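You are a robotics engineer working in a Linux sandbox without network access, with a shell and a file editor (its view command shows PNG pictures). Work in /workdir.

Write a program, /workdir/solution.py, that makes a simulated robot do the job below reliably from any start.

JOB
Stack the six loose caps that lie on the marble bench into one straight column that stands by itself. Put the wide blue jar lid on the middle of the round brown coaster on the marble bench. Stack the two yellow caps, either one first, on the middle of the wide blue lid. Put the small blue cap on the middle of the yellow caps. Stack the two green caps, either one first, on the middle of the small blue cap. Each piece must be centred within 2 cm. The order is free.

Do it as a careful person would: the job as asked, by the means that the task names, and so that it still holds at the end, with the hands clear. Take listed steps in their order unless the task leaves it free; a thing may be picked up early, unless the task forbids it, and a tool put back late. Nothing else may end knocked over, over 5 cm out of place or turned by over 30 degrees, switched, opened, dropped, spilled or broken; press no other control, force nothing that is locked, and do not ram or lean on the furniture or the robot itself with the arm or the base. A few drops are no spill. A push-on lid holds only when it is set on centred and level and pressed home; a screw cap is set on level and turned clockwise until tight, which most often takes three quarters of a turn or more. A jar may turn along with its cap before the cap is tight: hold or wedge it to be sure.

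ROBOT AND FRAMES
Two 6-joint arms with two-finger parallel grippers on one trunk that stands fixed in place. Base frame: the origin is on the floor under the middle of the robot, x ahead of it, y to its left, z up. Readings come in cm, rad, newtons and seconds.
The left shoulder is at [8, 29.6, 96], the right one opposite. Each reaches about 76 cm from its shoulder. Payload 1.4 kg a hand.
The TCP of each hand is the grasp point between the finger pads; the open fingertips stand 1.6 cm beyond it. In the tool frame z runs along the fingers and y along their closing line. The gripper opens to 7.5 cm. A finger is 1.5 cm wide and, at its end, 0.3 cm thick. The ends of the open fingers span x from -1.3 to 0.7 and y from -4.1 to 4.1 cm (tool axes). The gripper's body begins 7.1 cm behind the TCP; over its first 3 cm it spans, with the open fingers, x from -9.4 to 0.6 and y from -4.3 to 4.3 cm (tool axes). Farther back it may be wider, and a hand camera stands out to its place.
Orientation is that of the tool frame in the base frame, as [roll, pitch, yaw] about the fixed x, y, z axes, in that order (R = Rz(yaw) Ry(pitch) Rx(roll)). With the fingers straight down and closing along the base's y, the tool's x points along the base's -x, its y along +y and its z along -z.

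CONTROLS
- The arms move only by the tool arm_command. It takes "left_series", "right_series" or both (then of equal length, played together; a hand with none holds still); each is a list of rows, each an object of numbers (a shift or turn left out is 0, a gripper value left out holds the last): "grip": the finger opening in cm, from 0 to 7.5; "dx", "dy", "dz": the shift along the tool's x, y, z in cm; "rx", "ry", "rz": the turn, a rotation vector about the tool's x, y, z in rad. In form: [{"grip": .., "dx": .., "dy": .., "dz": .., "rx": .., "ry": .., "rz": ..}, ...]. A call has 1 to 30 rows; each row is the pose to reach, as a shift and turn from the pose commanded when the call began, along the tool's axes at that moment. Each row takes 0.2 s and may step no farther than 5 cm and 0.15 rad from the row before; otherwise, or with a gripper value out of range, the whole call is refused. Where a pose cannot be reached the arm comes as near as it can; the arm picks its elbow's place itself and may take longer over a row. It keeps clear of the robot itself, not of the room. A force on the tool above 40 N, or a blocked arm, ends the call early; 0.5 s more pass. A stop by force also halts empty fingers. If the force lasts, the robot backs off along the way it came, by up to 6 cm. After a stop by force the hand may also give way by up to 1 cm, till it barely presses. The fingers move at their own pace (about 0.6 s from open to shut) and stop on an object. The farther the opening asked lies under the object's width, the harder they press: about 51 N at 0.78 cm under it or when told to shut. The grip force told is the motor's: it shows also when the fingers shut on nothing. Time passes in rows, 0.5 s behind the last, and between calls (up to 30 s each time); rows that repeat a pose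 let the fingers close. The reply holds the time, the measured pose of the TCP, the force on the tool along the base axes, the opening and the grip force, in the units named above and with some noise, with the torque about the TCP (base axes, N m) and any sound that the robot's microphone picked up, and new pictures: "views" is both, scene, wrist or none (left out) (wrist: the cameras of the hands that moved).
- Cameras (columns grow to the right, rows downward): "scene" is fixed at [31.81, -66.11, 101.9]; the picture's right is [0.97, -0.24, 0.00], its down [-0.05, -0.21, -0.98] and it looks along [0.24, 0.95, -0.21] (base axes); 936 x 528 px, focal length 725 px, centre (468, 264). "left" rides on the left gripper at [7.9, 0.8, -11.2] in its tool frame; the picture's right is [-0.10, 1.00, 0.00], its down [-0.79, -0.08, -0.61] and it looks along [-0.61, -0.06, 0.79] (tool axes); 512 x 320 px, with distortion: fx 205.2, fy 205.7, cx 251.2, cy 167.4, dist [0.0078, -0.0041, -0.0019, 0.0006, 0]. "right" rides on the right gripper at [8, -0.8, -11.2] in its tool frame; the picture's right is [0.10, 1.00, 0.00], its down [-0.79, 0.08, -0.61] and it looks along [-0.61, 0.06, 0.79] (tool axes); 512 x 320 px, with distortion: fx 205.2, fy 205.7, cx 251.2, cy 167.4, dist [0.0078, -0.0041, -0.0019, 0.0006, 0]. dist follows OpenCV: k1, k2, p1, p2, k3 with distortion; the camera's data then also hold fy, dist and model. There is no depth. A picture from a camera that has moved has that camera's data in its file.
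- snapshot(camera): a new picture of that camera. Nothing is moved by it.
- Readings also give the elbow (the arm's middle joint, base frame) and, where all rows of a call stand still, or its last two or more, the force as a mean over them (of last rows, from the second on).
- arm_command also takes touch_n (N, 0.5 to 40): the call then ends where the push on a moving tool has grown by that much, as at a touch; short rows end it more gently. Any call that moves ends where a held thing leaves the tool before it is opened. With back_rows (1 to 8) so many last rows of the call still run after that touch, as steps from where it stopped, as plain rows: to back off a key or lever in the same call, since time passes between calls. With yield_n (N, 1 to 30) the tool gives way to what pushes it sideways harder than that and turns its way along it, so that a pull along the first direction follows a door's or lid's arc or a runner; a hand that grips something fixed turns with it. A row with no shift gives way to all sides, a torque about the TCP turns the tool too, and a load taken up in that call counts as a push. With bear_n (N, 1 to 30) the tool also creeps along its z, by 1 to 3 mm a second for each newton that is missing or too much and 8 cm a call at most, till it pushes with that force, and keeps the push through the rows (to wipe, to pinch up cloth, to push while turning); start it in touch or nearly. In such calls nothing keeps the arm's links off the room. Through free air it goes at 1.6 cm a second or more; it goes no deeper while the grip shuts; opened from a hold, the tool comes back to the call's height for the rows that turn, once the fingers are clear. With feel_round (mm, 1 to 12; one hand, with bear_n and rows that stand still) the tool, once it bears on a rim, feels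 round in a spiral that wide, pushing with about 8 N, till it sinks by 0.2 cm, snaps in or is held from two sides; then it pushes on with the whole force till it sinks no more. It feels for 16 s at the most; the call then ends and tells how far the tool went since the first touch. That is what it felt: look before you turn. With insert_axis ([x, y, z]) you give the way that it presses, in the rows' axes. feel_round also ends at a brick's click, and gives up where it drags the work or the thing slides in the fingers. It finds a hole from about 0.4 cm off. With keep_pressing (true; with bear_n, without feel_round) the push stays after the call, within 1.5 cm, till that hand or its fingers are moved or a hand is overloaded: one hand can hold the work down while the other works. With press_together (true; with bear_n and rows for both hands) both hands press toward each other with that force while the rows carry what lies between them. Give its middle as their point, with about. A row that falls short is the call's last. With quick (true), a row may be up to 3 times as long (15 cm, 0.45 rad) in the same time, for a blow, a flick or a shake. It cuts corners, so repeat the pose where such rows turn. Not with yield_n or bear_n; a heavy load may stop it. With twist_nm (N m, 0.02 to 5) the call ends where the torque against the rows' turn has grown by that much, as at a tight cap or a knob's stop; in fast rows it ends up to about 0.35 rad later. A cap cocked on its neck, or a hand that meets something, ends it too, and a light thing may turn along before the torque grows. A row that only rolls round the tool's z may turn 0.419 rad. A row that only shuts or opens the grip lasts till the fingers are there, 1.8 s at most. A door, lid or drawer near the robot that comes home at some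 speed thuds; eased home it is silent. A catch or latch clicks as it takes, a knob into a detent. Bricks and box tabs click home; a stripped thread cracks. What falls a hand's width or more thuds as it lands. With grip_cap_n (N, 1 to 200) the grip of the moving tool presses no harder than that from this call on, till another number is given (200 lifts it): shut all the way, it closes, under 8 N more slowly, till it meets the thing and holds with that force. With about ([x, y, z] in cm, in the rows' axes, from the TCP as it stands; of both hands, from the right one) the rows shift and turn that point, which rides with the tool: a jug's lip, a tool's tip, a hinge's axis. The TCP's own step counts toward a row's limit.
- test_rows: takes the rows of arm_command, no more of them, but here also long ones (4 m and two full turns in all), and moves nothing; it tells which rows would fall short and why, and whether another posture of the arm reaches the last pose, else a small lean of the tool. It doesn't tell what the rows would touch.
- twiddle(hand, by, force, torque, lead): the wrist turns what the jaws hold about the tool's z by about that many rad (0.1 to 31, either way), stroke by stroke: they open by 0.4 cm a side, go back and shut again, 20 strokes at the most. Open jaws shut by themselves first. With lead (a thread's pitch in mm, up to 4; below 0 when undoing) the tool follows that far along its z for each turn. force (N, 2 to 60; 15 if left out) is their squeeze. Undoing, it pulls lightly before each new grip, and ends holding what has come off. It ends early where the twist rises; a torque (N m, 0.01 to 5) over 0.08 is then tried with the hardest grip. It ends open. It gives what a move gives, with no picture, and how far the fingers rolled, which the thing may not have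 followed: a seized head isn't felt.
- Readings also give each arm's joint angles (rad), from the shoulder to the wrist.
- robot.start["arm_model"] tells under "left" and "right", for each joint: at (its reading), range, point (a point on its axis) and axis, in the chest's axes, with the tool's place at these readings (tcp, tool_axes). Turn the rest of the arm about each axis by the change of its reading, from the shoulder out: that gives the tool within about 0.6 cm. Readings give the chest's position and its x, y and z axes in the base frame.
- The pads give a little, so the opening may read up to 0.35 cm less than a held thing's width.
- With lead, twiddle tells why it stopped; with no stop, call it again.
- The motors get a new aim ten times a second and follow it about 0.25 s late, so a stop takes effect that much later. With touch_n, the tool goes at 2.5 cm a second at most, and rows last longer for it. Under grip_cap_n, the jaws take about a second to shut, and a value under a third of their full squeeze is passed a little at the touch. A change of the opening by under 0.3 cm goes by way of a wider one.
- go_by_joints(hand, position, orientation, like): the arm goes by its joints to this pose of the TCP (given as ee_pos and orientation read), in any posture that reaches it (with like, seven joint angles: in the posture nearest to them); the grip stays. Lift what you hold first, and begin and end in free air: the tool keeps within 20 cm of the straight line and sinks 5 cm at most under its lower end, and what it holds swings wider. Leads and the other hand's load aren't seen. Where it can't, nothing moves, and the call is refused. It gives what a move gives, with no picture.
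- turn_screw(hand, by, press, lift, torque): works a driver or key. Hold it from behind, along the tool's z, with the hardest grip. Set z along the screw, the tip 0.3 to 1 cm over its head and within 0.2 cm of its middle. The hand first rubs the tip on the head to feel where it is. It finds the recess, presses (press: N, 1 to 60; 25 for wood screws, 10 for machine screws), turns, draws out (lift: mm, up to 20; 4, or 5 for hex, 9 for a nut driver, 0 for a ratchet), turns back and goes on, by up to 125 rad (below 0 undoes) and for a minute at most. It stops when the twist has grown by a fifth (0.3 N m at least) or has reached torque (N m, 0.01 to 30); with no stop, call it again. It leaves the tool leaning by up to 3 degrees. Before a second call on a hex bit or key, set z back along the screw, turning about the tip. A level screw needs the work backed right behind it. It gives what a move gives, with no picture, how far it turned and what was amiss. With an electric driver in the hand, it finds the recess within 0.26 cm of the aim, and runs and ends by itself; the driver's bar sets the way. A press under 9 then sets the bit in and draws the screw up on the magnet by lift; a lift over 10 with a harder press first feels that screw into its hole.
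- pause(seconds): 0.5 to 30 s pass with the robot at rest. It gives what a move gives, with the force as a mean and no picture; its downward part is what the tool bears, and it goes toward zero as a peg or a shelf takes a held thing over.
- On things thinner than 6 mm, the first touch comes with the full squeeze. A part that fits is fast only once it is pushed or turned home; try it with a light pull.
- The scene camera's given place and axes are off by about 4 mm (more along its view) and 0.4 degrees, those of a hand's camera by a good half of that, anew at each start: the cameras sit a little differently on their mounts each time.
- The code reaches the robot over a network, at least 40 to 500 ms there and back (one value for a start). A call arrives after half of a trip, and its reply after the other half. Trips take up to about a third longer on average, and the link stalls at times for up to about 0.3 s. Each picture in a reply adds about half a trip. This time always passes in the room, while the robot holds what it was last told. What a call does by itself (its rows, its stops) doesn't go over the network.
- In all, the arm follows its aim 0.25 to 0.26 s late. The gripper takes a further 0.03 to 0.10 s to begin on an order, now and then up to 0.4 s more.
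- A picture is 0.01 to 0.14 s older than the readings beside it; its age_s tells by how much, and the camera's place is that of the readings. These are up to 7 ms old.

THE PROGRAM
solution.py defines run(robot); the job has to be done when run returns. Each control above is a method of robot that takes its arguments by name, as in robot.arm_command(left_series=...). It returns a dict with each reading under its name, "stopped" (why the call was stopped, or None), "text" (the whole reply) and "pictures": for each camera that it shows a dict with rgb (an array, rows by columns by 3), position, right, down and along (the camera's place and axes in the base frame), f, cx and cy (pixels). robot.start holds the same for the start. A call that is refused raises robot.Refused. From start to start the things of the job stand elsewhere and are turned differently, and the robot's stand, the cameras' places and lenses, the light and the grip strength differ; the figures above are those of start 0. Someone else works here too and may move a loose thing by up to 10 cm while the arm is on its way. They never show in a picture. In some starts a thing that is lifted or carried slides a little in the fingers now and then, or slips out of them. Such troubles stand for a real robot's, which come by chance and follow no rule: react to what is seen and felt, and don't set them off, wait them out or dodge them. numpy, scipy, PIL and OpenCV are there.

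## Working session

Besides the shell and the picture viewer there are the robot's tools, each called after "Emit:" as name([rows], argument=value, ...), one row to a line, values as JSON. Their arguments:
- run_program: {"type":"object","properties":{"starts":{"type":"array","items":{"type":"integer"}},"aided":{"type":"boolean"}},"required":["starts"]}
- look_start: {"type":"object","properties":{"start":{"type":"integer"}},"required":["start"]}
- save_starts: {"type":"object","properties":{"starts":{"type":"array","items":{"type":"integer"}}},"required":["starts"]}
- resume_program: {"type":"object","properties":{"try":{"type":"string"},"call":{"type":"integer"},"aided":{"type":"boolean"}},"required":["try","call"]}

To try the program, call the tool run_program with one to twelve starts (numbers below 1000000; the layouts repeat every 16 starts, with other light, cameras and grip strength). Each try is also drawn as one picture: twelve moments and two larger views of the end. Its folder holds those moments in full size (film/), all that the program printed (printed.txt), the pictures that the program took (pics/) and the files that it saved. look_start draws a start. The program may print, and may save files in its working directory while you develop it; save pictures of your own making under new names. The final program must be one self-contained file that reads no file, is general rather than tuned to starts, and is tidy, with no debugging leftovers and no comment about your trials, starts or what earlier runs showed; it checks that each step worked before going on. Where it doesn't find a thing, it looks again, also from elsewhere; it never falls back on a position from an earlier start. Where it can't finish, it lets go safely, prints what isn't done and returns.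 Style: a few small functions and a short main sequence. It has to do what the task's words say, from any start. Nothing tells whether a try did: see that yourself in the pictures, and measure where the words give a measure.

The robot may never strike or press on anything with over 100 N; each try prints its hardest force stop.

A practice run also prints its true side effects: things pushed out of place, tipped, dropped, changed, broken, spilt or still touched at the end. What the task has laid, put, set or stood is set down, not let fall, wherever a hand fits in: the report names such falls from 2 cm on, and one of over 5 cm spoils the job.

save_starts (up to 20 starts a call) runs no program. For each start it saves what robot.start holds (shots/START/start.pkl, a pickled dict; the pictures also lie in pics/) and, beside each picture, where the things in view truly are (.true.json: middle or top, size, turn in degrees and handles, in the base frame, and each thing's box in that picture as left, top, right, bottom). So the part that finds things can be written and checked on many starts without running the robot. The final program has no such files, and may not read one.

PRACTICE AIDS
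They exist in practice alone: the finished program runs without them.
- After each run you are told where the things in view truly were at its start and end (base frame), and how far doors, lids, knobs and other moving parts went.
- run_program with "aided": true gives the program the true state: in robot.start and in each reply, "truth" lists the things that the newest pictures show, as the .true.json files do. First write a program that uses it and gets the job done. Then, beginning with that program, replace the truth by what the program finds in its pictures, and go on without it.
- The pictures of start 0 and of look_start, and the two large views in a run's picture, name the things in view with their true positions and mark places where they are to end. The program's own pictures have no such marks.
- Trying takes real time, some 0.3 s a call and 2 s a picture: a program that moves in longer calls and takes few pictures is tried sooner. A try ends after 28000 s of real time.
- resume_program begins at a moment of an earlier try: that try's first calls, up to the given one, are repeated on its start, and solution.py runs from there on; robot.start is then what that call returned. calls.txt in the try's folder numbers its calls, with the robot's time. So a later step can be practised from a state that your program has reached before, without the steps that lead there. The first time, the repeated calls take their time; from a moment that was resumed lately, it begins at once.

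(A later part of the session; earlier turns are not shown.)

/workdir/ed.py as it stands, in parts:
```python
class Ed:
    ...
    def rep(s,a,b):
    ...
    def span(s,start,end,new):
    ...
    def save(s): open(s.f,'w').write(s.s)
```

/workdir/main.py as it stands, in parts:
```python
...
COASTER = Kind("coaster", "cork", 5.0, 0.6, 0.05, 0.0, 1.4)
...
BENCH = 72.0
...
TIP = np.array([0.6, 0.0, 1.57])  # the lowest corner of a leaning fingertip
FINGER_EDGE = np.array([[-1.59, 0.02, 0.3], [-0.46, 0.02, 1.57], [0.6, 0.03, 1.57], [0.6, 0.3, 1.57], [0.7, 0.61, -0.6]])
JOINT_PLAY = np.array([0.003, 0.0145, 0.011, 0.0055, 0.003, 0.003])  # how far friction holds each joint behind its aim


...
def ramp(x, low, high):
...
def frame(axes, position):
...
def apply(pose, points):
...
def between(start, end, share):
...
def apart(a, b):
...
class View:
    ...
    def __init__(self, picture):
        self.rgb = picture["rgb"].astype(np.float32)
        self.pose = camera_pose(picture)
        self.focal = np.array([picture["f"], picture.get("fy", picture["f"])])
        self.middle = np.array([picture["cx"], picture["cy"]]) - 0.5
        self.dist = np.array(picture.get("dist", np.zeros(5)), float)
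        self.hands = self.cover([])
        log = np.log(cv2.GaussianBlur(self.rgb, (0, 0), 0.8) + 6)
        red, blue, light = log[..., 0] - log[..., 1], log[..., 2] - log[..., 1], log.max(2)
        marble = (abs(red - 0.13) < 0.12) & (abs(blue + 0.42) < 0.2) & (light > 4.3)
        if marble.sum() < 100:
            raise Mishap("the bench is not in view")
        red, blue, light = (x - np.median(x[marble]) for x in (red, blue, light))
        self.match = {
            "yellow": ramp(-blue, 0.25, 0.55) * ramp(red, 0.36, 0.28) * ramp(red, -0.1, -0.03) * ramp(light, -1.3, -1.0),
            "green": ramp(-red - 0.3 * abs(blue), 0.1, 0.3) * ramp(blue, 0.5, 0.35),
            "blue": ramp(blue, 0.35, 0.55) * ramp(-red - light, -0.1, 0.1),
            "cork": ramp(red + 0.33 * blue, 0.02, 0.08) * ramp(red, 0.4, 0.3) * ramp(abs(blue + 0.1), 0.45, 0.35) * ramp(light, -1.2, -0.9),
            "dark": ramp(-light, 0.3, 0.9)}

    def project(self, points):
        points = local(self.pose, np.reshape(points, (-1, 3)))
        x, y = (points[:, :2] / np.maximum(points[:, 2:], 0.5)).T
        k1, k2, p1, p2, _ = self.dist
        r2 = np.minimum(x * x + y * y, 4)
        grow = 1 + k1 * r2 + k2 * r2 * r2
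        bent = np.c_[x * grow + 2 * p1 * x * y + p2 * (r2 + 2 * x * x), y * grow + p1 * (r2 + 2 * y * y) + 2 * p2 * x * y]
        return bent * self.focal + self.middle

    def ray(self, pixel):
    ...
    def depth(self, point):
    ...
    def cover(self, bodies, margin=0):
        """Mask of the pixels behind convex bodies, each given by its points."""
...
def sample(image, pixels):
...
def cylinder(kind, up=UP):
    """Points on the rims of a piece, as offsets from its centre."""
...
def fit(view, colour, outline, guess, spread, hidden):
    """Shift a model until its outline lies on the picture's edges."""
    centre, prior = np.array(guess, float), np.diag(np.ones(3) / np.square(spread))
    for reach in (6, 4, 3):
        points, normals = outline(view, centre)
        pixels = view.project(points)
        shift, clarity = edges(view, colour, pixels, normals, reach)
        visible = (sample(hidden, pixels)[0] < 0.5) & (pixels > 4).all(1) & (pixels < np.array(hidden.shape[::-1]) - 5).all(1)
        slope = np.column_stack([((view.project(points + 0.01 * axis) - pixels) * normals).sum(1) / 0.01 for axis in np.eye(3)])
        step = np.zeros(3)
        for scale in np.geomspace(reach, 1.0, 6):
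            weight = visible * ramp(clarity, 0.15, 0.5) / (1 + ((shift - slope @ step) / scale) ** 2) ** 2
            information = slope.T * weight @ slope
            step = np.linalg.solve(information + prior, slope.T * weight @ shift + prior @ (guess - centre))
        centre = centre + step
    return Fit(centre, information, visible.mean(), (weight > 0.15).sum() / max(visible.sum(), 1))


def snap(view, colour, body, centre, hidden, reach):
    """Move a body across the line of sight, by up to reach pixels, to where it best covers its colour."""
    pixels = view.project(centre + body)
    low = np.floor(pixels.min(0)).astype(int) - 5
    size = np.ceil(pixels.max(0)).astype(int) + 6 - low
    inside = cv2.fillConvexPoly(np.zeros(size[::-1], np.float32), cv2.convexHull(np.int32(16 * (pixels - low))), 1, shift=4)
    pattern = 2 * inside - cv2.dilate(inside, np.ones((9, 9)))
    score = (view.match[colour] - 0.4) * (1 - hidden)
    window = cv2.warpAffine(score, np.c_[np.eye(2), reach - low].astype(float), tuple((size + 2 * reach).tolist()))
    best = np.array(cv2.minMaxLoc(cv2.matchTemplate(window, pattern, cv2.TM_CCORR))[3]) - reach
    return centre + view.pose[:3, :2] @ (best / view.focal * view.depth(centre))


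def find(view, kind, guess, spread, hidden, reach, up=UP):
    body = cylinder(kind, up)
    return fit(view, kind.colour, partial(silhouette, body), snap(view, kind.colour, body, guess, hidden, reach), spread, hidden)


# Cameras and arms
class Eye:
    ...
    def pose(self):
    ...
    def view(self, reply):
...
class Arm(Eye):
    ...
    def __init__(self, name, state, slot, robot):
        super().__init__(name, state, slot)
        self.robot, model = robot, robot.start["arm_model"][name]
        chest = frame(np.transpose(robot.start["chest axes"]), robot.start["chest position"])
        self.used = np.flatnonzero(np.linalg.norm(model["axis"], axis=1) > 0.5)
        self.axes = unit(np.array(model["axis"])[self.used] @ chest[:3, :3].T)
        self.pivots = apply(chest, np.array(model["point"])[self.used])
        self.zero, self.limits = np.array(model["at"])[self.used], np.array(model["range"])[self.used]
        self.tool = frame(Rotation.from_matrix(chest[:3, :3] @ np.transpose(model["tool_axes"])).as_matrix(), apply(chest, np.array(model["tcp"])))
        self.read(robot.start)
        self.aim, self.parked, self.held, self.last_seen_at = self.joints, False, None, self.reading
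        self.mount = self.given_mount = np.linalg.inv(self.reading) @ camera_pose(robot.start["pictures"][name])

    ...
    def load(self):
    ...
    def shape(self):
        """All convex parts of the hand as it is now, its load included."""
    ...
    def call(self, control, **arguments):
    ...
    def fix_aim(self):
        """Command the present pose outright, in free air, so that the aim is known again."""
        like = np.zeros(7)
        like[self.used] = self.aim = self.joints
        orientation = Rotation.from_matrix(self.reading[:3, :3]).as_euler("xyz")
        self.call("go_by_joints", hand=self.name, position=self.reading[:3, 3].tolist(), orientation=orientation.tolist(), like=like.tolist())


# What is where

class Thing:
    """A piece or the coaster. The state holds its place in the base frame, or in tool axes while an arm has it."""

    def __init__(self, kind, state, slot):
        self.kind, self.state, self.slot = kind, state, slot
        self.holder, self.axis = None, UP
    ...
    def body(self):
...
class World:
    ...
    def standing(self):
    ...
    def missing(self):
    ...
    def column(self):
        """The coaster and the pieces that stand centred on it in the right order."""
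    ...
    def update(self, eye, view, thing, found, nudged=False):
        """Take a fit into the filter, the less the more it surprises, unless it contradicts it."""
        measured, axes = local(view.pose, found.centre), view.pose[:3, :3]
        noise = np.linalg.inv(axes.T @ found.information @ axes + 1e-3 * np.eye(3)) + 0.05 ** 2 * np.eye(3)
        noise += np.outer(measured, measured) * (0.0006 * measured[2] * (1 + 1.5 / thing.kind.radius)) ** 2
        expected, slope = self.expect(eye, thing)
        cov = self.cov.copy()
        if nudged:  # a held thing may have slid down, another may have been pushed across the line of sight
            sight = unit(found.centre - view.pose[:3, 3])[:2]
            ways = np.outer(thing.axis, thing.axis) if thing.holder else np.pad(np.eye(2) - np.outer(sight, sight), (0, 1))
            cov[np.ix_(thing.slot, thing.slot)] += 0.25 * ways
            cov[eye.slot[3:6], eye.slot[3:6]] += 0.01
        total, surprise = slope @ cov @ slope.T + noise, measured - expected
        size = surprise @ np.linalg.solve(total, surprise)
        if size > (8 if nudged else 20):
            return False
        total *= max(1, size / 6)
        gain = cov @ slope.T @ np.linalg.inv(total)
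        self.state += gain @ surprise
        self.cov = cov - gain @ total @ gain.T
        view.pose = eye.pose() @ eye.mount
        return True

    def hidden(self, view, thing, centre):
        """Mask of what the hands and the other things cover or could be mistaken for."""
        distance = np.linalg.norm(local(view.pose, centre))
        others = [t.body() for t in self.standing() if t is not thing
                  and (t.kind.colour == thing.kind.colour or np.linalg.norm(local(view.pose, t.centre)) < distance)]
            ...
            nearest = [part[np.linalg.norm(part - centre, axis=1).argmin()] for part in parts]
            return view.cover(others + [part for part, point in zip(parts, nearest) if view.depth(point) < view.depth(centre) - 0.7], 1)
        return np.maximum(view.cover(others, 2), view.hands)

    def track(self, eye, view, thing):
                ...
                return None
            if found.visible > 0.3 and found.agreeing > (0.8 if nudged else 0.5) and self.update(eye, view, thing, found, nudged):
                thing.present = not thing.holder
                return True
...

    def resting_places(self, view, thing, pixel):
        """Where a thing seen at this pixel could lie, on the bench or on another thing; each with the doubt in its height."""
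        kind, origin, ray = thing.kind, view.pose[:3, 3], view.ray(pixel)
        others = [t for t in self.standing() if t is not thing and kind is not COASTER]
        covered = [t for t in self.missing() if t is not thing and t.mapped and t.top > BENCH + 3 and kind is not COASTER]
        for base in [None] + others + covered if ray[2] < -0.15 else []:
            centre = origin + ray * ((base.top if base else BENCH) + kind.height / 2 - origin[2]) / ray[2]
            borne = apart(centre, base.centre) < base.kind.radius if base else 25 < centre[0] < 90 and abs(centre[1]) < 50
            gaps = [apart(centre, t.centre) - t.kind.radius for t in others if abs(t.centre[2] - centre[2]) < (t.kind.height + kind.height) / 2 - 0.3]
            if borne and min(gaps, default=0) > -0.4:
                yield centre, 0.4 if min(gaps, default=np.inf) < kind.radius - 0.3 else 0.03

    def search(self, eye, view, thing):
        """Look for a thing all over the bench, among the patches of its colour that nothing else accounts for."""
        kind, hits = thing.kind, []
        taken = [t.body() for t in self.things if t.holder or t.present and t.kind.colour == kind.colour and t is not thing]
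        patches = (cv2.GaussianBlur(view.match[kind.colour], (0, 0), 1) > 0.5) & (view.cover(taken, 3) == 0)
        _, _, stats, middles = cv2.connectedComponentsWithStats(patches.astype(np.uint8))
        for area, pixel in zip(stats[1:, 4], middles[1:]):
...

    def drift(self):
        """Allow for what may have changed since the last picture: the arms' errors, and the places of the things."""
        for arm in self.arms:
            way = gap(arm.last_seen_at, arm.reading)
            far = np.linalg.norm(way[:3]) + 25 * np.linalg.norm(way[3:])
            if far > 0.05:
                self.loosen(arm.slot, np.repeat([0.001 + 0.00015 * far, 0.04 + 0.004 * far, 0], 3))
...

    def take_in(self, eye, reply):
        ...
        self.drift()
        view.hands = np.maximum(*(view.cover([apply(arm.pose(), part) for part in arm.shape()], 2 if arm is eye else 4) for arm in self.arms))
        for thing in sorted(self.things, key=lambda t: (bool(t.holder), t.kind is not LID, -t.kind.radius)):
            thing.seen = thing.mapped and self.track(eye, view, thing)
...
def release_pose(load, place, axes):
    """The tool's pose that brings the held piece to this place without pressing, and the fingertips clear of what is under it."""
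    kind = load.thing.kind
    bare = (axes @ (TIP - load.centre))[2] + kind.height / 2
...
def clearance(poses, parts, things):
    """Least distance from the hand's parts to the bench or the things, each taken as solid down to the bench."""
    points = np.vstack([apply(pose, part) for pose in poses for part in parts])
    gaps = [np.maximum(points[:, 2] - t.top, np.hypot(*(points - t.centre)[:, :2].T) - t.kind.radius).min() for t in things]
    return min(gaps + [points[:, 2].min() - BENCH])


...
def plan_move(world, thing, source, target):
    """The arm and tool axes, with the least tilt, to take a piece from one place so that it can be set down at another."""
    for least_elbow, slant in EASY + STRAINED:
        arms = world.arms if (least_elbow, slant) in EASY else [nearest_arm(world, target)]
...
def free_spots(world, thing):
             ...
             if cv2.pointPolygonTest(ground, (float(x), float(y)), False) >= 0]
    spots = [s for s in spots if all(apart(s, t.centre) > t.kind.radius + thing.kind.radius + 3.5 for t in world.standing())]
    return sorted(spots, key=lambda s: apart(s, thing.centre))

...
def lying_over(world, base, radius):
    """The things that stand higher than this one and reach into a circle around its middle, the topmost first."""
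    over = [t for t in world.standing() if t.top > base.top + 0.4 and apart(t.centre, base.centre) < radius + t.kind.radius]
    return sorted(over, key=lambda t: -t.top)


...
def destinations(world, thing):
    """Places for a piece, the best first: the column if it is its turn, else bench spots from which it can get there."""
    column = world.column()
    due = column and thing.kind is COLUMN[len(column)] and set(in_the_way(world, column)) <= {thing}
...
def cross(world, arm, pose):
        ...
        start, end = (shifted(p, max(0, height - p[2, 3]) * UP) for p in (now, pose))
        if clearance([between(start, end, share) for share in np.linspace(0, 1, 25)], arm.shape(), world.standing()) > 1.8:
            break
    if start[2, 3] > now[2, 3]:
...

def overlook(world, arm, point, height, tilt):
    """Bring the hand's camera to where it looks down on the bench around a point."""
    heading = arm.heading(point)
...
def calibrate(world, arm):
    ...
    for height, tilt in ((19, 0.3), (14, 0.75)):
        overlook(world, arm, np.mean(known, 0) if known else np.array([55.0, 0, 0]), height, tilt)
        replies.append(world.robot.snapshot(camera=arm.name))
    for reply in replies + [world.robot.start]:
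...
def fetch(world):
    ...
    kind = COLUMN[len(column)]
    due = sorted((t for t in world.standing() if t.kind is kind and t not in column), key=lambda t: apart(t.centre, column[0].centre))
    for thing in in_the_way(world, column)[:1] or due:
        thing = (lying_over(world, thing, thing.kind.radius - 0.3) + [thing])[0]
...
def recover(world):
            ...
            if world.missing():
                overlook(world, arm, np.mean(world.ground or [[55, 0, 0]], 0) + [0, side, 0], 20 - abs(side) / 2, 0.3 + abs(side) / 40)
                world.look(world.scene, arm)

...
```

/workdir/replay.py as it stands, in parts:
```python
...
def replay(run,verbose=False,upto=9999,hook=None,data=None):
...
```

```bash
cd /workdir && cat ed.py && cp main.py main_v5.py && cat > same.py <<'EOF'
import sys,pickle
from replay import *
out={}
for run in ['021_start1034','021_start2003','016_start51']:
    w,odd=replay(run);out[run]=(w.state.copy(),odd)
pickle.dump(out,open(sys.argv[1],'wb'))
EOF
time python same.py before.pkl
cat > tidy1.py <<'EOF'
from ed import Ed
e=Ed()
e.rep('''FINGER_EDGE = np.array([[-1.59, 0.02, 0.3], [-0.46, 0.02, 1.57], [0.6, 0.03, 1.57], [0.6, 0.3, 1.57], [0.7, 0.61, -0.6]])
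''','''FINGER_EDGE = np.array([[-1.59, 0.02, 0.3], [-0.46, 0.02, 1.57], [0.6, 0.03, 1.57],
                        [0.6, 0.3, 1.57], [0.7, 0.61, -0.6]])  # the corners of a fingertip that the hand's camera sees
''')
e.rep('''            "yellow": ramp(-blue, 0.25, 0.55) * ramp(red, 0.36, 0.28) * ramp(red, -0.1, -0.03) * ramp(light, -1.3, -1.0),
''','''            "yellow": (ramp(-blue, 0.25, 0.55) * ramp(red, 0.36, 0.28) * ramp(red, -0.1, -0.03)
                       * ramp(light, -1.3, -1.0)),
''')
e.rep('''            "cork": ramp(red + 0.33 * blue, 0.02, 0.08) * ramp(red, 0.4, 0.3) * ramp(abs(blue + 0.1), 0.45, 0.35) * ramp(light, -1.2, -0.9),
''','''            "cork": (ramp(red + 0.33 * blue, 0.02, 0.08) * ramp(red, 0.4, 0.3) * ramp(abs(blue + 0.1), 0.45, 0.35)
                     * ramp(light, -1.2, -0.9)),
''')
e.rep('''        bent = np.c_[x * grow + 2 * p1 * x * y + p2 * (r2 + 2 * x * x), y * grow + p1 * (r2 + 2 * y * y) + 2 * p2 * x * y]
''','''        bent = np.c_[x * grow + 2 * p1 * x * y + p2 * (r2 + 2 * x * x),
                     y * grow + 2 * p2 * x * y + p1 * (r2 + 2 * y * y)]
''')
e.rep('''        visible = (sample(hidden, pixels)[0] < 0.5) & (pixels > 4).all(1) & (pixels < np.array(hidden.shape[::-1]) - 5).all(1)
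        slope = np.column_stack([((view.project(points + 0.01 * axis) - pixels) * normals).sum(1) / 0.01 for axis in np.eye(3)])
''','''        framed = ((pixels > 4) & (pixels < np.array(hidden.shape[::-1]) - 5)).all(1)
        visible = framed & (sample(hidden, pixels)[0] < 0.5)
        slope = np.column_stack([((view.project(points + 0.01 * axis) - pixels) * normals).sum(1) / 0.01
                                 for axis in np.eye(3)])
''')
e.rep('''    inside = cv2.fillConvexPoly(np.zeros(size[::-1], np.float32), cv2.convexHull(np.int32(16 * (pixels - low))), 1, shift=4)
''','''    hull = cv2.convexHull(np.int32(16 * (pixels - low)))
    inside = cv2.fillConvexPoly(np.zeros(size[::-1], np.float32), hull, 1, shift=4)
''')
e.rep('''    body = cylinder(kind, up)
    return fit(view, kind.colour, partial(silhouette, body), snap(view, kind.colour, body, guess, hidden, reach), spread, hidden)
''','''    body = cylinder(kind, up)
    guess = snap(view, kind.colour, body, guess, hidden, reach)
    return fit(view, kind.colour, partial(silhouette, body), guess, spread, hidden)
''')
e.rep('''        self.tool = frame(Rotation.from_matrix(chest[:3, :3] @ np.transpose(model["tool_axes"])).as_matrix(), apply(chest, np.array(model["tcp"])))
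''','''        tool_axes = Rotation.from_matrix(chest[:3, :3] @ np.transpose(model["tool_axes"])).as_matrix()
        self.tool = frame(tool_axes, apply(chest, np.array(model["tcp"])))
''')
e.rep('''        self.call("go_by_joints", hand=self.name, position=self.reading[:3, 3].tolist(), orientation=orientation.tolist(), like=like.tolist())
''','''        self.call("go_by_joints", hand=self.name, position=self.reading[:3, 3].tolist(),
                  orientation=orientation.tolist(), like=like.tolist())
''')
e.rep('''            ways = np.outer(thing.axis, thing.axis) if thing.holder else np.pad(np.eye(2) - np.outer(sight, sight), (0, 1))
            cov[np.ix_(thing.slot, thing.slot)] += 0.25 * ways
''','''            across = np.pad(np.eye(2) - np.outer(sight, sight), (0, 1))
            cov[np.ix_(thing.slot, thing.slot)] += 0.25 * (np.outer(thing.axis, thing.axis) if thing.holder else across)
''')
e.rep('''            return view.cover(others + [part for part, point in zip(parts, nearest) if view.depth(point) < view.depth(centre) - 0.7], 1)
''','''            before = [part for part, point in zip(parts, nearest) if view.depth(point) < view.depth(centre) - 0.7]
            return view.cover(others + before, 1)
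''')
e.rep('''            if found.visible > 0.3 and found.agreeing > (0.8 if nudged else 0.5) and self.update(eye, view, thing, found, nudged):
''','''            clear = found.visible > 0.3 and found.agreeing > (0.8 if nudged else 0.5)
            if clear and self.update(eye, view, thing, found, nudged):
''')
e.span('''        """Where a thing seen at this pixel could lie''','''    def search(self''','''        """Where a thing seen at this pixel could lie, on the bench or on another thing, and how doubtful each height is."""
''') if False else None
e.rep('''        """Where a thing seen at this pixel could lie, on the bench or on another thing; each with the doubt in its height."""
        kind, origin, ray = thing.kind, view.pose[:3, 3], view.ray(pixel)
        others = [t for t in self.standing() if t is not thing and kind is not COASTER]
        covered = [t for t in self.missing() if t is not thing and t.mapped and t.top > BENCH + 3 and kind is not COASTER]
        for base in [None] + others + covered if ray[2] < -0.15 else []:
            centre = origin + ray * ((base.top if base else BENCH) + kind.height / 2 - origin[2]) / ray[2]
            borne = apart(centre, base.centre) < base.kind.radius if base else 25 < centre[0] < 90 and abs(centre[1]) < 50
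            gaps = [apart(centre, t.centre) - t.kind.radius for t in others if abs(t.centre[2] - centre[2]) < (t.kind.height + kind.height) / 2 - 0.3]
''','''        """Where a thing seen at this pixel could lie, on the bench or on another; each with the doubt in its height."""
        kind, origin, ray = thing.kind, view.pose[:3, 3], view.ray(pixel)
        others = [t for t in self.standing() if t is not thing]
        covered = [t for t in self.missing() if t is not thing and t.mapped and t.top > BENCH + 3]
        if kind is COASTER:
            others = covered = []
        for base in [None] + others + covered if ray[2] < -0.15 else []:
            centre = origin + ray * ((base.top if base else BENCH) + kind.height / 2 - origin[2]) / ray[2]
            borne = apart(centre, base.centre) < base.kind.radius if base else over_bench(centre)
            gaps = [apart(centre, t.centre) - t.kind.radius for t in others
                    if abs(t.centre[2] - centre[2]) < (t.kind.height + kind.height) / 2 - 0.3]
''')
e.rep('''# What is where

''','''# What is where

def over_bench(point):
    return 25 < point[0] < 90 and abs(point[1]) < 50


''')
e.rep('''        taken = [t.body() for t in self.things if t.holder or t.present and t.kind.colour == kind.colour and t is not thing]
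''','''        taken = [t.body() for t in self.things
                 if t.holder or t.present and t.kind.colour == kind.colour and t is not thing]
''')
e.rep('''        view.hands = np.maximum(*(view.cover([apply(arm.pose(), part) for part in arm.shape()], 2 if arm is eye else 4) for arm in self.arms))
''','''        for arm in self.arms:
            hand = view.cover([apply(arm.pose(), part) for part in arm.shape()], 2 if arm is eye else 4)
            view.hands = np.maximum(view.hands, hand)
''')
e.rep('''    """The tool's pose that brings the held piece to this place without pressing, and the fingertips clear of what is under it."""
''','''    """The tool's pose that holds the piece just over this place, with the fingertips clear of what is under it."""
''')
e.rep('''    gaps = [np.maximum(points[:, 2] - t.top, np.hypot(*(points - t.centre)[:, :2].T) - t.kind.radius).min() for t in things]
''','''    gaps = [np.maximum(points[:, 2] - t.top, np.hypot(*(points - t.centre)[:, :2].T) - t.kind.radius).min()
            for t in things]
''')
e.rep('''    """The arm and tool axes, with the least tilt, to take a piece from one place so that it can be set down at another."""
''','''    """The arm and tool axes, with the least tilt, to take a piece from one place and set it down at another."""
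''')
e.rep('''    spots = [s for s in spots if all(apart(s, t.centre) > t.kind.radius + thing.kind.radius + 3.5 for t in world.standing())]
''','''    room = thing.kind.radius + 3.5
    spots = [s for s in spots if all(apart(s, t.centre) > t.kind.radius + room for t in world.standing())]
''')
e.rep('''    over = [t for t in world.standing() if t.top > base.top + 0.4 and apart(t.centre, base.centre) < radius + t.kind.radius]
''','''    over = [t for t in world.standing()
            if t.top > base.top + 0.4 and apart(t.centre, base.centre) < radius + t.kind.radius]
''')
e.rep('''    """Places for a piece, the best first: the column if it is its turn, else bench spots from which it can get there."""
''','''    """Places for a piece, the best first: the column if it is its turn, then bench spots on the way there."""
''')
e.rep('''        if clearance([between(start, end, share) for share in np.linspace(0, 1, 25)], arm.shape(), world.standing()) > 1.8:
''','''        way = [between(start, end, share) for share in np.linspace(0, 1, 25)]
        if clearance(way, arm.shape(), world.standing()) > 1.8:
''')
e.rep('''    due = sorted((t for t in world.standing() if t.kind is kind and t not in column), key=lambda t: apart(t.centre, column[0].centre))
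''','''    due = [t for t in world.standing() if t.kind is kind and t not in column]
    due.sort(key=lambda t: apart(t.centre, column[0].centre))
''')
e.rep('''                overlook(world, arm, np.mean(world.ground or [[55, 0, 0]], 0) + [0, side, 0], 20 - abs(side) / 2, 0.3 + abs(side) / 40)
''','''                overlook(world, arm, middle(world.ground) + [0, side, 0], 20 - abs(side) / 2, 0.3 + abs(side) / 40)
''')
e.rep('''        overlook(world, arm, np.mean(known, 0) if known else np.array([55.0, 0, 0]), height, tilt)
''','''        overlook(world, arm, middle(known), height, tilt)
''')
e.rep('''def overlook(world, arm, point, height, tilt):
''','''def middle(points):
    """The middle of these points; with none, that of the bench ahead."""
    return np.mean(points or [[55.0, 0.0, BENCH]], 0)


def overlook(world, arm, point, height, tilt):
''')
e.save()
EOF
python tidy1.py && python same.py after.pkl && python - <<'EOF'
import pickle,numpy as np
a,b=[pickle.load(open(f'/workdir/{n}.pkl','rb')) for n in('before','after')]
for k in a: print(k,np.abs(a[k][0]-b[k][0]).max(),a[k][1]==b[k][1])
EOF
awk 'length>120 {print FNR": "length": "$0}' main.py; python unused.py; grep -n "middle" main.py
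```

```text
class Ed:
    def __init__(s,f='main.py'): s.f=f;s.s=open(f).read()
    def rep(s,a,b):
        assert s.s.count(a)==1,(s.s.count(a),a)
        s.s=s.s.replace(a,b)
    def span(s,start,end,new):
        i=s.s.index(start);j=s.s.index(end,i) if end else len(s.s)
        s.s=s.s[:i]+new+s.s[j:]
    def save(s): open(s.f,'w').write(s.s)
021_start1034 0.05527204100548655 True
021_start2003 4.4130556986488045e-09 True
016_start51 4.29800689483173e-09 True
def run
129:        self.middle = np.array([picture["cx"], picture["cy"]]) - 0.5
155:        return bent * self.focal + self.middle
158:        flat = cv2.undistortPoints(((pixel - self.middle) / self.focal).reshape(1, 1, 2), np.eye(3), self.dist)
558:        if expected[2] < thing.kind.radius + 3 or (abs(expected[:2] / expected[2]) * view.focal > view.middle).any():
599:        _, _, stats, middles = cv2.connectedComponentsWithStats(patches.astype(np.uint8))
600:        for area, pixel in zip(stats[1:, 4], middles[1:]):
753:    """The things that stand higher than this one and reach into a circle around its middle, the topmost first."""
808:def middle(points):
809:    """The middle of these points; with none, that of the bench ahead."""
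826:        overlook(world, arm, middle(known), height, tilt)
961:                overlook(world, arm, middle(world.ground) + [0, side, 0], 20 - abs(side) / 2, 0.3 + abs(side) / 40)
real	0m18.780s
user	0m17.745s
sys	0m1.229s
```

```bash
cd /workdir && python - <<'EOF'
from ed import Ed
e=Ed()
e.rep("y * grow + 2 * p2 * x * y + p1 * (r2 + 2 * y * y)]","y * grow + p1 * (r2 + 2 * y * y) + 2 * p2 * x * y]")
e.save()
EOF
python same.py after.pkl && python - <<'EOF'
import pickle,numpy as np
a,b=[pickle.load(open(f'/workdir/{n}.pkl','rb')) for n in('before','after')]
for k in a: print(k,np.abs(a[k][0]-b[k][0]).max(),a[k][1]==b[k][1])
EOF
cp main.py main_v6.py; sed -i 's/^P_MOVE, P_SLIP = .*/P_MOVE, P_SLIP = 0.25, 0.35/' faults.py; cat main.py dev.py faults.py > solution.py
```

```text
021_start1034 0.0 True
021_start2003 0.0 True
016_start51 0.0 True
```

Emit:
run_program(starts=[50,52,48,49,1034,1079,44,46,39,43], aided=true)

```text
start 50: the program ran to its end; ended at 305 s after 276 calls; force stops 0; side effects: none; picture: runs/022_start50/film.png
truly, at the start (base frame, cm): lid middle [48.0, 20.0, 73.3], turned -90.0 degrees; coaster middle [65.7, 4.3, 72.3], turned 162.0 degrees; lid middle [60.0, 20.0, 72.6], turned -90.0 degrees; lid middle [45.0, 9.0, 72.6], turned -90.0 degrees; lid middle [60.0, -10.0, 72.6], turned -90.0 degrees; lid middle [45.0, -2.0, 72.5], turned -90.0 degrees; lid middle [50.0, -10.0, 72.5], turned -90.0 degrees
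truly, at the end (base frame, cm): lid middle [65.8, 4.3, 73.9], turned -59.0 degrees; coaster middle [65.7, 4.3, 72.3], turned 162.0 degrees; lid middle [65.8, 4.3, 73.5], turned -104.0 degrees; lid middle [65.8, 4.1, 74.8], turned -85.0 degrees; lid middle [60.0, -10.0, 72.6], turned -90.0 degrees; lid middle [45.0, -2.0, 72.5], turned -90.0 degrees; lid middle [50.0, -10.0, 72.5], turned -90.0 degrees
truly, parts that move: top chest drawer slides from 0 (shut) to 343 (open) mm: 0 at the start, 0 to 0 on the way, 0 at the end; middle chest drawer slides from 0 (shut) to 343 (open) mm: 0 at the start, 0 to 0 on the way, 0 at the end; left low cupboard door turns from 0 (shut) to 108 (open) degrees: 0 at the start, 0 to 0 on the way, 0 at the end
the coaster is not where it was; looking again
the wide blue lid has slipped out of the fingers; looking again
the yellow cap is not where it was; looking again
the yellow cap is not where it was; looking again
the yellow cap is not where it was; looking again
the yellow cap is not seen in front of the fingers; looking again
the yellow cap is not seen in front of the fingers; looking again
the yellow cap is not seen in front of the fingers; looking again
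the yellow cap is not seen in front of the fingers; looking again
the yellow cap is not seen in front of the fingers; looking again
the yellow cap is not seen in front of the fingers; looking again
the yellow cap is not seen in front of the fingers; looking again
the yellow cap is not seen in front of the fingers; looking again
Not stacked: yellow cap, yellow cap, small blue cap, green cap, green cap

start 52: the program ran to its end; ended at 229 s after 242 calls; force stops 0; side effects: none; picture: runs/022_start52/film.png
truly, at the start (base frame, cm): lid middle [48.0, 15.0, 73.3], turned -90.0 degrees; coaster middle [68.1, 3.7, 72.3], turned -90.0 degrees; lid middle [60.0, 15.0, 72.6], turned -90.0 degrees; lid middle [45.0, 4.0, 72.6], turned -90.0 degrees; lid middle [60.0, -15.0, 72.6], turned -90.0 degrees; lid middle [45.0, -7.0, 72.5], turned -90.0 degrees; lid middle [50.0, -15.0, 72.5], turned -90.0 degrees
truly, at the end (base frame, cm): lid middle [68.1, 3.9, 73.9], turned -92.0 degrees; coaster middle [68.1, 3.7, 72.3], turned -90.0 degrees; lid middle [67.9, 3.9, 75.8], turned -98.0 degrees; lid middle [67.9, 4.0, 77.1], turned -79.0 degrees; lid middle [67.8, 4.0, 78.4], turned -76.0 degrees; lid middle [67.8, 4.0, 79.6], turned -70.0 degrees; lid middle [67.9, 4.1, 80.7], turned -66.0 degrees
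truly, parts that move: top chest drawer slides from 0 (shut) to 343 (open) mm: 0 at the start, 0 to 0 on the way, 0 at the end; middle chest drawer slides from 0 (shut) to 343 (open) mm: 0 at the start, 0 to 0 on the way, 0 at the end; left low cupboard door turns from 0 (shut) to 108 (open) degrees: 0 at the start, 0 to 0 on the way, 0 at the end
the wide blue lid is not where it was; looking again
the wide blue lid has slipped out of the fingers; looking again
The six caps stand in one column on the coaster.

start 48: the program ran to its end; ended at 291 s after 297 calls; force stops 0; side effects: none; picture: runs/022_start48/film.png
truly, at the start (base frame, cm): lid middle [53.0, 20.0, 73.3], turned -90.0 degrees; coaster middle [73.2, 6.7, 72.3], turned 91.0 degrees; lid middle [65.0, 20.0, 72.6], turned -90.0 degrees; lid middle [50.0, 9.0, 72.6], turned -90.0 degrees; lid middle [65.0, -10.0, 72.6], turned -90.0 degrees; lid middle [50.0, -2.0, 72.5], turned -90.0 degrees; lid middle [55.0, -10.0, 72.5], turned -90.0 degrees
truly, at the end (base frame, cm): lid middle [72.6, 6.8, 73.9], turned -72.0 degrees; coaster middle [73.3, 6.6, 72.3], turned 90.0 degrees; lid middle [72.7, 6.9, 75.8], turned -100.0 degrees; lid middle [72.6, 6.9, 77.1], turned -83.0 degrees; lid middle [72.7, 6.9, 78.4], turned -71.0 degrees; lid middle [72.6, 7.0, 80.7], turned -73.0 degrees; lid middle [72.7, 6.9, 79.6], turned -69.0 degrees
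truly, parts that move: top chest drawer slides from 0 (shut) to 343 (open) mm: 0 at the start, 0 to 0 on the way, 0 at the end; middle chest drawer slides from 0 (shut) to 343 (open) mm: 0 at the start, 0 to 0 on the way, 0 at the end; left low cupboard door turns from 0 (shut) to 108 (open) degrees: 0 at the start, 0 to 0 on the way, 0 at the end
the coaster is not where it was; looking again
the wide blue lid has slipped out of the fingers; looking again
the yellow cap is not where it was; looking again
the yellow cap is not where it was; looking again
the yellow cap is not where it was; looking again
The six caps stand in one column on the coaster.

start 49: the program ran to its end; ended at 345 s after 301 calls; force stops 0; side effects: none; picture: runs/022_start49/film.png
truly, at the start (base frame, cm): lid middle [53.0, 20.0, 73.3], turned -90.0 degrees; coaster middle [69.7, 7.5, 72.3], turned 129.0 degrees; lid middle [65.0, 20.0, 72.6], turned -90.0 degrees; lid middle [50.0, 9.0, 72.6], turned -90.0 degrees; lid middle [65.0, -10.0, 72.6], turned -90.0 degrees; lid middle [50.0, -2.0, 72.5], turned -90.0 degrees; lid middle [55.0, -10.0, 72.5], turned -90.0 degrees
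truly, at the end (base frame, cm): lid middle [69.7, 7.4, 73.9], turned -97.0 degrees; coaster middle [69.7, 7.5, 72.3], turned 129.0 degrees; lid middle [69.9, 7.3, 75.8], turned -100.0 degrees; lid middle [69.9, 7.2, 77.1], turned -84.0 degrees; lid middle [70.0, 7.3, 78.4], turned -73.0 degrees; lid middle [70.0, 7.3, 79.6], turned -74.0 degrees; lid middle [70.0, 7.4, 80.7], turned -69.0 degrees
truly, parts that move: top chest drawer slides from 0 (shut) to 343 (open) mm: 0 at the start, 0 to 0 on the way, 0 at the end; middle chest drawer slides from 0 (shut) to 343 (open) mm: 0 at the start, 0 to 0 on the way, 0 at the end; left low cupboard door turns from 0 (shut) to 108 (open) degrees: 0 at the start, 0 to 0 on the way, 0 at the end
the wide blue lid is not where it was; looking again
the wide blue lid has slipped out of the fingers; looking again
the wide blue lid is not where it was; looking again
the small blue cap is not where it was; looking again
The six caps stand in one column on the coaster.

start 1034: the program ran to its end; ended at 371 s after 294 calls; force stops 0; side effects: none; picture: runs/022_start1034/film.png
truly, at the start (base frame, cm): lid middle [48.0, 10.0, 73.3], turned -90.0 degrees; coaster middle [60.9, -5.4, 72.3], turned 80.0 degrees; lid middle [60.0, 10.0, 72.6], turned -90.0 degrees; lid middle [45.0, -1.0, 72.6], turned -90.0 degrees; lid middle [60.0, -20.0, 72.6], turned -90.0 degrees; lid middle [45.0, -12.0, 72.5], turned -90.0 degrees; lid middle [50.0, -20.0, 72.5], turned -90.0 degrees
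truly, at the end (base frame, cm): lid middle [60.9, -5.4, 73.9], turned -110.0 degrees; coaster middle [60.9, -5.4, 72.3], turned 80.0 degrees; lid middle [61.0, -5.5, 75.8], turned -90.0 degrees; lid middle [60.9, -5.4, 77.1], turned -103.0 degrees; lid middle [60.9, -5.4, 78.4], turned -76.0 degrees; lid middle [61.1, -5.4, 79.6], turned -91.0 degrees; lid middle [61.2, -5.4, 80.7], turned -78.0 degrees
truly, parts that move: top chest drawer slides from 0 (shut) to 343 (open) mm: 0 at the start, 0 to 0 on the way, 0 at the end
the yellow cap is not where it was; looking again
the yellow cap has slipped out of the fingers; looking again
the yellow cap is not where it was; looking again
the yellow cap is not where it was; looking again
the small blue cap is not where it was; looking again
The six caps stand in one column on the coaster.

start 1079: the program ran to its end; ended at 254 s after 262 calls; force stops 0; side effects: none; picture: runs/022_start1079/film.png
truly, at the start (base frame, cm): lid middle [48.0, 10.0, 73.3], turned -90.0 degrees; coaster middle [68.9, -5.7, 72.3], turned -114.0 degrees; lid middle [60.0, 10.0, 72.6], turned -90.0 degrees; lid middle [45.0, -1.0, 72.6], turned -90.0 degrees; lid middle [60.0, -20.0, 72.6], turned -90.0 degrees; lid middle [45.0, -12.0, 72.5], turned -90.0 degrees; lid middle [50.0, -20.0, 72.5], turned -90.0 degrees
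truly, at the end (base frame, cm): lid middle [69.0, -5.8, 73.9], turned -113.0 degrees; coaster middle [68.9, -5.7, 72.3], turned -114.0 degrees; lid middle [69.2, -5.8, 75.8], turned -116.0 degrees; lid middle [69.3, -5.9, 77.1], turned -105.0 degrees; lid middle [69.2, -5.8, 78.4], turned -79.0 degrees; lid middle [69.3, -6.0, 80.7], turned -94.0 degrees; lid middle [69.3, -6.0, 79.6], turned -81.0 degrees
truly, parts that move: top chest drawer slides from 0 (shut) to 343 (open) mm: 0 at the start, 0 to 0 on the way, 0 at the end
the yellow cap is not where it was; looking again
the wide blue lid has slipped out of the fingers; looking again
the green cap is not where it was; looking again
The six caps stand in one column on the coaster.

start 44: the program ran to its end; ended at 305 s after 261 calls; force stops 1, the hardest at 40 N; side effects: none; picture: runs/022_start44/film.png
truly, at the start (base frame, cm): lid middle [48.0, 20.0, 73.3], turned -90.0 degrees; coaster middle [70.4, 4.7, 72.3], turned -34.0 degrees; lid middle [60.0, 20.0, 72.6], turned -90.0 degrees; lid middle [45.0, 9.0, 72.6], turned -90.0 degrees; lid middle [60.0, -10.0, 72.6], turned -90.0 degrees; lid middle [45.0, -2.0, 72.5], turned -90.0 degrees; lid middle [50.0, -10.0, 72.5], turned -90.0 degrees
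truly, at the end (base frame, cm): lid middle [69.8, 4.6, 73.9], turned -99.0 degrees; coaster middle [70.4, 4.7, 72.3], turned -34.0 degrees; lid middle [69.8, 4.5, 75.8], turned -102.0 degrees; lid middle [69.6, 4.6, 77.1], turned -83.0 degrees; lid middle [69.7, 4.7, 78.4], turned -75.0 degrees; lid middle [69.7, 4.7, 80.7], turned -72.0 degrees; lid middle [69.8, 4.7, 79.6], turned -71.0 degrees
truly, parts that move: middle chest drawer slides from 0 (shut) to 343 (open) mm: 0 at the start, 0 to 0 on the way, 0 at the end; left low cupboard door turns from 0 (shut) to 108 (open) degrees: 0 at the start, 0 to 0 on the way, 0 at the end
the wide blue lid has slipped out of the fingers; looking again
the left arm stopped: stopped in row 1 (left hand): the force on the tool passed its limit at 40 N (the readings are from after the stop); the commanded pose is now the measured one; looking again
the green cap is not where it was; looking again
the green cap is not where it was; looking again
The six caps stand in one column on the coaster.

start 46: the program ran to its end; ended at 340 s after 206 calls; force stops 0; side effects: water bottle/cap was dropped, not set down; picture: runs/022_start46/film.png
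truly, at the start (base frame, cm): lid middle [53.0, 10.0, 73.3], turned -90.0 degrees; coaster middle [72.2, -8.4, 72.3], turned 18.0 degrees; lid middle [65.0, 10.0, 72.6], turned -90.0 degrees; lid middle [50.0, -1.0, 72.6], turned -90.0 degrees; lid middle [65.0, -20.0, 72.6], turned -90.0 degrees; lid middle [50.0, -12.0, 72.5], turned -90.0 degrees; lid middle [55.0, -20.0, 72.5], turned -90.0 degrees
truly, at the end (base frame, cm): lid middle [72.3, -8.4, 73.9], turned -112.0 degrees; coaster middle [72.2, -8.4, 72.3], turned 18.0 degrees; lid middle [72.4, -8.6, 75.8], turned -110.0 degrees; lid middle [68.0, -2.8, 72.6], turned -105.0 degrees; lid middle [65.0, -20.0, 72.6], turned -90.0 degrees; lid middle [50.0, -12.0, 72.5], turned -90.0 degrees; lid middle [55.0, -20.0, 72.5], turned -90.0 degrees
truly, parts that move: top chest drawer slides from 0 (shut) to 343 (open) mm: 0 at the start, 0 to 0 on the way, 0 at the end
the wide blue lid is not where it was; looking again
the yellow cap has slipped out of the fingers; looking again
no yellow cap can be reached; looking again
no yellow cap can be reached; looking again
no yellow cap can be reached; looking again
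no yellow cap can be reached; looking again
the yellow cap is not where it was; looking again
no yellow cap can be reached; looking again
no yellow cap can be reached; looking again
no yellow cap can be reached; looking again
no yellow cap can be reached; looking again
no yellow cap can be reached; looking again
no yellow cap can be reached; looking again
Not stacked: yellow cap, small blue cap, green cap, green cap

start 39: the program ran to its end; ended at 240 s after 247 calls; force stops 0; side effects: none; picture: runs/022_start39/film.png
truly, at the start (base frame, cm): lid middle [48.0, 10.0, 73.3], turned -90.0 degrees; coaster middle [68.9, -5.7, 72.3], turned -114.0 degrees; lid middle [60.0, 10.0, 72.6], turned -90.0 degrees; lid middle [45.0, -1.0, 72.6], turned -90.0 degrees; lid middle [60.0, -20.0, 72.6], turned -90.0 degrees; lid middle [45.0, -12.0, 72.5], turned -90.0 degrees; lid middle [50.0, -20.0, 72.5], turned -90.0 degrees
truly, at the end (base frame, cm): lid middle [69.0, -5.8, 73.9], turned -112.0 degrees; coaster middle [68.9, -5.7, 72.3], turned -114.0 degrees; lid middle [69.1, -6.0, 75.8], turned -32.0 degrees; lid middle [69.2, -6.1, 77.1], turned -106.0 degrees; lid middle [69.3, -6.1, 78.4], turned -79.0 degrees; lid middle [69.1, -6.1, 80.7], turned -94.0 degrees; lid middle [69.2, -6.0, 79.6], turned -82.0 degrees
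truly, parts that move: top chest drawer slides from 0 (shut) to 343 (open) mm: 0 at the start, 0 to 0 on the way, 0 at the end; left low cupboard door turns from 0 (shut) to 108 (open) degrees: 0 at the start, 0 to 0 on the way, 0 at the end
the yellow cap has slipped out of the fingers; looking again
the yellow cap is not where it was; looking again
the green cap is not where it was; looking again
The six caps stand in one column on the coaster.

start 43: the program ran to its end; ended at 264 s after 262 calls; force stops 0; side effects: none; picture: runs/022_start43/film.png
truly, at the start (base frame, cm): lid middle [43.0, 10.0, 73.3], turned -90.0 degrees; coaster middle [53.1, -3.4, 72.3], turned 125.0 degrees; lid middle [55.0, 10.0, 72.6], turned -90.0 degrees; lid middle [40.0, -1.0, 72.6], turned -90.0 degrees; lid middle [55.0, -20.0, 72.6], turned -90.0 degrees; lid middle [40.0, -12.0, 72.5], turned -90.0 degrees; lid middle [45.0, -20.0, 72.5], turned -90.0 degrees; steel flask middle [82.6, 7.5, 86.6], turned -87.0 degrees
truly, at the end (base frame, cm): lid middle [53.1, -3.4, 73.9], turned -110.0 degrees; coaster middle [53.1, -3.4, 72.3], turned 125.0 degrees; lid middle [53.4, -3.6, 77.1], turned -103.0 degrees; lid middle [53.2, -3.3, 75.8], turned -102.0 degrees; lid middle [53.2, -3.4, 78.4], turned -72.0 degrees; lid middle [53.3, -3.4, 79.6], turned -89.0 degrees; lid middle [53.3, -3.3, 80.7], turned -75.0 degrees
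truly, parts that move: top chest drawer slides from 0 (shut) to 343 (open) mm: 0 at the start, 0 to 0 on the way, 0 at the end; left low cupboard door turns from 0 (shut) to 108 (open) degrees: 0 at the start, 0 to 0 on the way, 0 at the end
the yellow cap has slipped out of the fingers; looking again
The six caps stand in one column on the coaster.
```

```bash
cd /workdir && grep -v "mv#" runs/022_start50/trace.txt | cut -c1-220 | sed -n 1,110p
```

```text
  look#0 scene CLYYBGG    found C[66.1   5.22 72.3 ] found L[48.13 21.06 73.3 ] found B[60.33 -9.25 72.65] found Y[60.25 21.   72.65] found Y[45.11  9.89 72.65] found G[50.19 -9.28 72.55] found G[45.12 -1.21 72.55]
  look#6 left CLYYBGG [42.04 11.74 90.86]   
  look#8 left CLYYBGG [41.48 12.01 85.49]   
CAL left [-1.04  0.98 -0.25] [-0.13  0.15  0.19  0.55 -0.31 -0.38] mount [  7.93   0.71 -11.14]
  look#12 right CLYYBGG [42.53 -2.99 91.1 ]   
  look#14 right CLYYBGG [42.23 -3.17 85.67]   
CAL right [-0.98  0.79 -1.24] [-0.09  0.07  0.06  0.04  0.11 -0.45] mount [  8.    -0.85 -11.08]
PICK #14 t=26.9 wide blue lid [47.61 20.26 73.3 ] left tilt 43 swing 0
    grip#18 7.5 -> 7.49
  look#19 scene CLYYBGG    
  look#20 left CLYYBGG [44.91 20.89 78.51]   
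  look#22 left CLYYBGG [45.7  20.58 76.85]   
  look#24 left CLYYBGG [46.38 20.48 75.59]   
  look#26 left CLYYBGG [46.86 20.41 74.63]   
    grip#27 0.0 -> 6.42
  look#29 left C^.YBGG [47.2  20.41 76.88] load [0.53 0.01 1.45] pitch 43 est-true [-0.32  0.38  0.06] tilt 0 
  look#30 scene C^YYBGG  load [0.54 0.01 1.43] pitch 43 est-true [-0.34  0.39  0.07] tilt 0 
FAULT stale coaster [-5.96 -3.67  0.  ]
SET #30 [59.46  0.95 73.91] tilt 43 swing 0
  look#32 scene c^YYBGG  load [0.54 0.01 1.45] pitch 43 est-true [-0.39  0.07  0.15] tilt 0 
  look#33 left C^..BG. [57.4   2.19 78.97] load [0.54 0.01 1.43] pitch 43 est-true [-0.08  0.23  0.06] tilt 0 found C[65.6   4.45 72.3 ]
MISHAP 33 the coaster is not where it was
RECOVER 33
  look#36 left C^..BG. [56.04  2.92 81.25] load [0.55 0.01 1.41] pitch 43 est-true [-0.07  0.27  0.04] tilt 0 
  look#37 scene C^YYBGG  load [0.54 0.01 1.43] pitch 43 est-true [-0.03  0.25  0.01] tilt 0 
MAP 1 C[65.56  4.44 72.3 ] Y[59.89 20.25 72.64] Y[44.88  9.26 72.64] B[59.85 -9.82 72.64] G[49.84 -9.82 72.56] G[44.85 -1.78 72.56]
FAULT slip wide blue lid [60.61  4.12 78.52]
MISHAP 40 the wide blue lid has slipped out of the fingers
RECOVER 40
    grip#41 5.4 -> 5.43
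  look#44 left C!..BG. [58.65  5.15 82.18]   
  look#45 scene CLYYBGG    found L[51.87  3.22 73.3 ]
MAP 1 C[65.62  4.52 72.29] L[51.87  3.22 73.3 ] Y[59.93 20.31 72.64] Y[44.9   9.29 72.64] B[59.92 -9.78 72.64] G[49.88 -9.79 72.56] G[44.89 -1.75 72.56]
PICK #45 t=62.5 wide blue lid [51.87  3.22 73.3 ] left tilt 43 swing 0
    grip#47 7.5 -> 7.49
  look#48 scene CL.YBGG    
  look#49 left CL.YBGG [49.05  4.85 78.04]   
  look#51 left CL..BGG [50.05  4.26 76.94]   
  look#53 left CL.YBGG [50.75  3.86 75.66]   
  look#55 left CL.Y.GG [51.35  3.58 74.67]   
    grip#56 0.0 -> 6.47
  look#58 left C^...GG [51.69  3.41 76.88] load [0.73 0.01 1.42] pitch 43 est-true [0.08 0.29 0.06] tilt 180 
  look#59 scene C^.YBGG  load [0.75 0.01 1.36] pitch 43 est-true [0.04 0.34 0.09] tilt 180 
SET #59 [65.74  4.65 73.89] tilt 43 swing 0
  look#61 scene C^YYBGG  load [0.73 0.01 1.36] pitch 43 est-true [-0.03  0.44  0.01] tilt 180 
  look#62 left C^..B.. [63.34  5.59 79.56] load [0.73 0.02 1.39] pitch 43 est-true [-0.07  0.44  0.04] tilt 180 
  look#64 left C^..B.. [64.18  5.43 77.85] load [0.74 0.03 1.41] pitch 43 est-true [-0.01  0.49  0.02] tilt 180 
  look#65 scene C^YYBGG  load [0.73 0.03 1.41] pitch 43 est-true [-0.01  0.48  0.03] tilt 180 
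  look#67 left C^..B.. [64.88  4.96 76.57] load [0.73 0.03 1.42] pitch 43 est-true [-0.    0.31  0.03] tilt 180 
  look#68 scene C^YYBGG  load [0.74 0.04 1.4 ] pitch 43 est-true [-0.03  0.36  0.06] tilt 180 
  look#70 left C^..B.. [65.39  4.74 75.73] load [0.74 0.04 1.41] pitch 43 est-true [ 0.01  0.3  -0.01] tilt 180 
  look#71 scene C^YYBGG  load [0.76 0.05 1.41] pitch 43 est-true [-0.01  0.33  0.08] tilt 180 
    grip#72 7.5 -> 7.49
  look#75 scene CLYYBGG    
  look#76 left CL..B.. [62.59  6.01 80.08]   
MAP 2 C[65.66  4.62 72.28] L[65.82  4.63 73.9 ] Y[59.93 20.37 72.64] Y[44.87  9.31 72.65] B[59.94 -9.73 72.64] G[49.93 -9.73 72.56] G[44.91 -1.69 72.56]
FAULT stale yellow cap [ 1.11 -1.66  0.  ]
PICK #76 t=87.3 yellow cap [61.04 18.71 72.64] left tilt 43 swing 0
    grip#78 5.4 -> 5.51
  look#79 scene CLYYBGG    found Y[59.92 20.37 72.65]
  look#80 left CLY.B.. [58.05 19.1  77.41]   
MISHAP 80 the yellow cap is not where it was
RECOVER 80
    grip#81 5.4 -> 5.51
  look#84 left CLY.B.. [56.46 19.45 79.66]   
  look#85 scene CLYYBGG    
MAP 2 C[65.71  4.64 72.28] L[65.83  4.65 73.91] Y[59.92 20.4  72.65] Y[44.88  9.34 72.65] B[59.96 -9.72 72.64] G[49.94 -9.72 72.56] G[44.92 -1.66 72.56]
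FAULT stale yellow cap [-0.79  0.61  0.  ]
PICK #85 t=95.8 yellow cap [59.13 21.01 72.65] left tilt 43 swing 0
    grip#87 5.4 -> 5.51
  look#88 scene CLYYBGG    
  look#89 left CLY.B.. [55.88 21.37 77.18]   
  look#91 left CLY.... [58.2  20.82 75.79]   
  look#93 left CLY.... [58.79 20.57 74.54]   
  look#95 left CLY.... [59.17 20.47 73.68]   
    grip#96 0.0 -> 3.07
  look#98 left CL^.... [59.28 20.47 75.8 ] load [0.41 0.   1.2 ] pitch 44 est-true [-0.11  0.38  0.04] tilt 0 
  look#99 scene CL^YBGG  load [ 0.38 -0.    1.22] pitch 44 est-true [-0.05  0.37  0.05] tilt 0 
SET #99 [65.84  4.61 75.86] tilt 44 swing 0
  look#101 scene CL^YBGG  load [ 0.36 -0.    1.28] pitch 44 est-true [0.11 0.39 0.07] tilt 0 
  look#102 left CL^.B.. [63.28  5.63 80.68] load [ 0.29 -0.    1.34] pitch 44 est-true [0.04 0.35 0.  ] tilt 0 
  look#104 left CL^.B.. [63.97  5.4  79.28] load [ 0.31 -0.    1.38] pitch 44 est-true [-0.07  0.52  0.07] tilt 0 
  look#105 scene CL^YBGG  load [ 0.26 -0.01  1.43] pitch 44 est-true [ 0.12  0.44 -0.05] tilt 0 
  look#107 left CL^.B.. [64.61  4.98 78.26] load [ 0.28 -0.01  1.42] pitch 44 est-true [-0.08  0.37 -0.06] tilt 0 
  look#108 scene CL^YBGG  load [ 0.27 -0.01  1.45] pitch 44 est-true [-0.04  0.34 -0.09] tilt 0 
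  look#110 left CL^.B.. [65.01  4.94 77.32] load [ 0.27 -0.01  1.44] pitch 44 est-true [-0.06  0.32 -0.02] tilt 0 
  look#111 scene CL^YBGG  load [ 0.27 -0.02  1.45] pitch 44 est-true [-0.06  0.31 -0.03] tilt 0 
    grip#112 5.4 -> 5.46
  look#115 scene CL!YBGG    
  look#116 left CL!.B.. [61.9   6.26 81.78]   
MISHAP 116 the yellow cap is not where it was
RECOVER 116
    grip#117 5.4 -> 5.46
  look#120 left CL!.B.. [60.28  6.85 84.  ]   
  look#121 scene CL!YBGG    
  look#123 scene CL!YBGG    
  look#124 left CL!YBGG [41.26 10.9  91.98]   
  look#128 scene CL!YBGG    
  look#129 right CL!YBGG [42.72 -3.09 91.96]   
  look#133 scene CL!YBGG    
  look#134 left CL!YBGG [40.31 20.47 85.71]   
  look#138 scene CL!YBGG    
  look#139 right CL!YB.. [41.51  5.1  85.61]   
  look#143 scene CL!YBGG    
  look#144 left CL!.BGG [42.79  0.75 85.58]   
  look#148 scene CL!YBGG    
  look#149 right CL!YBGG [ 41.12 -12.85  85.93]   
MAP 2 C[65.61  4.63 72.28] L[65.74  4.62 73.92] Y[44.86  9.32 72.64] B[59.92 -9.72 72.64] G[49.91 -9.73 72.56] G[44.9  -1.69 72.56]
PICK #149 t=176.2 yellow cap [44.86  9.32 72.64] left tilt 43 swing 0
    grip#153 5.4 -> 5.46
```

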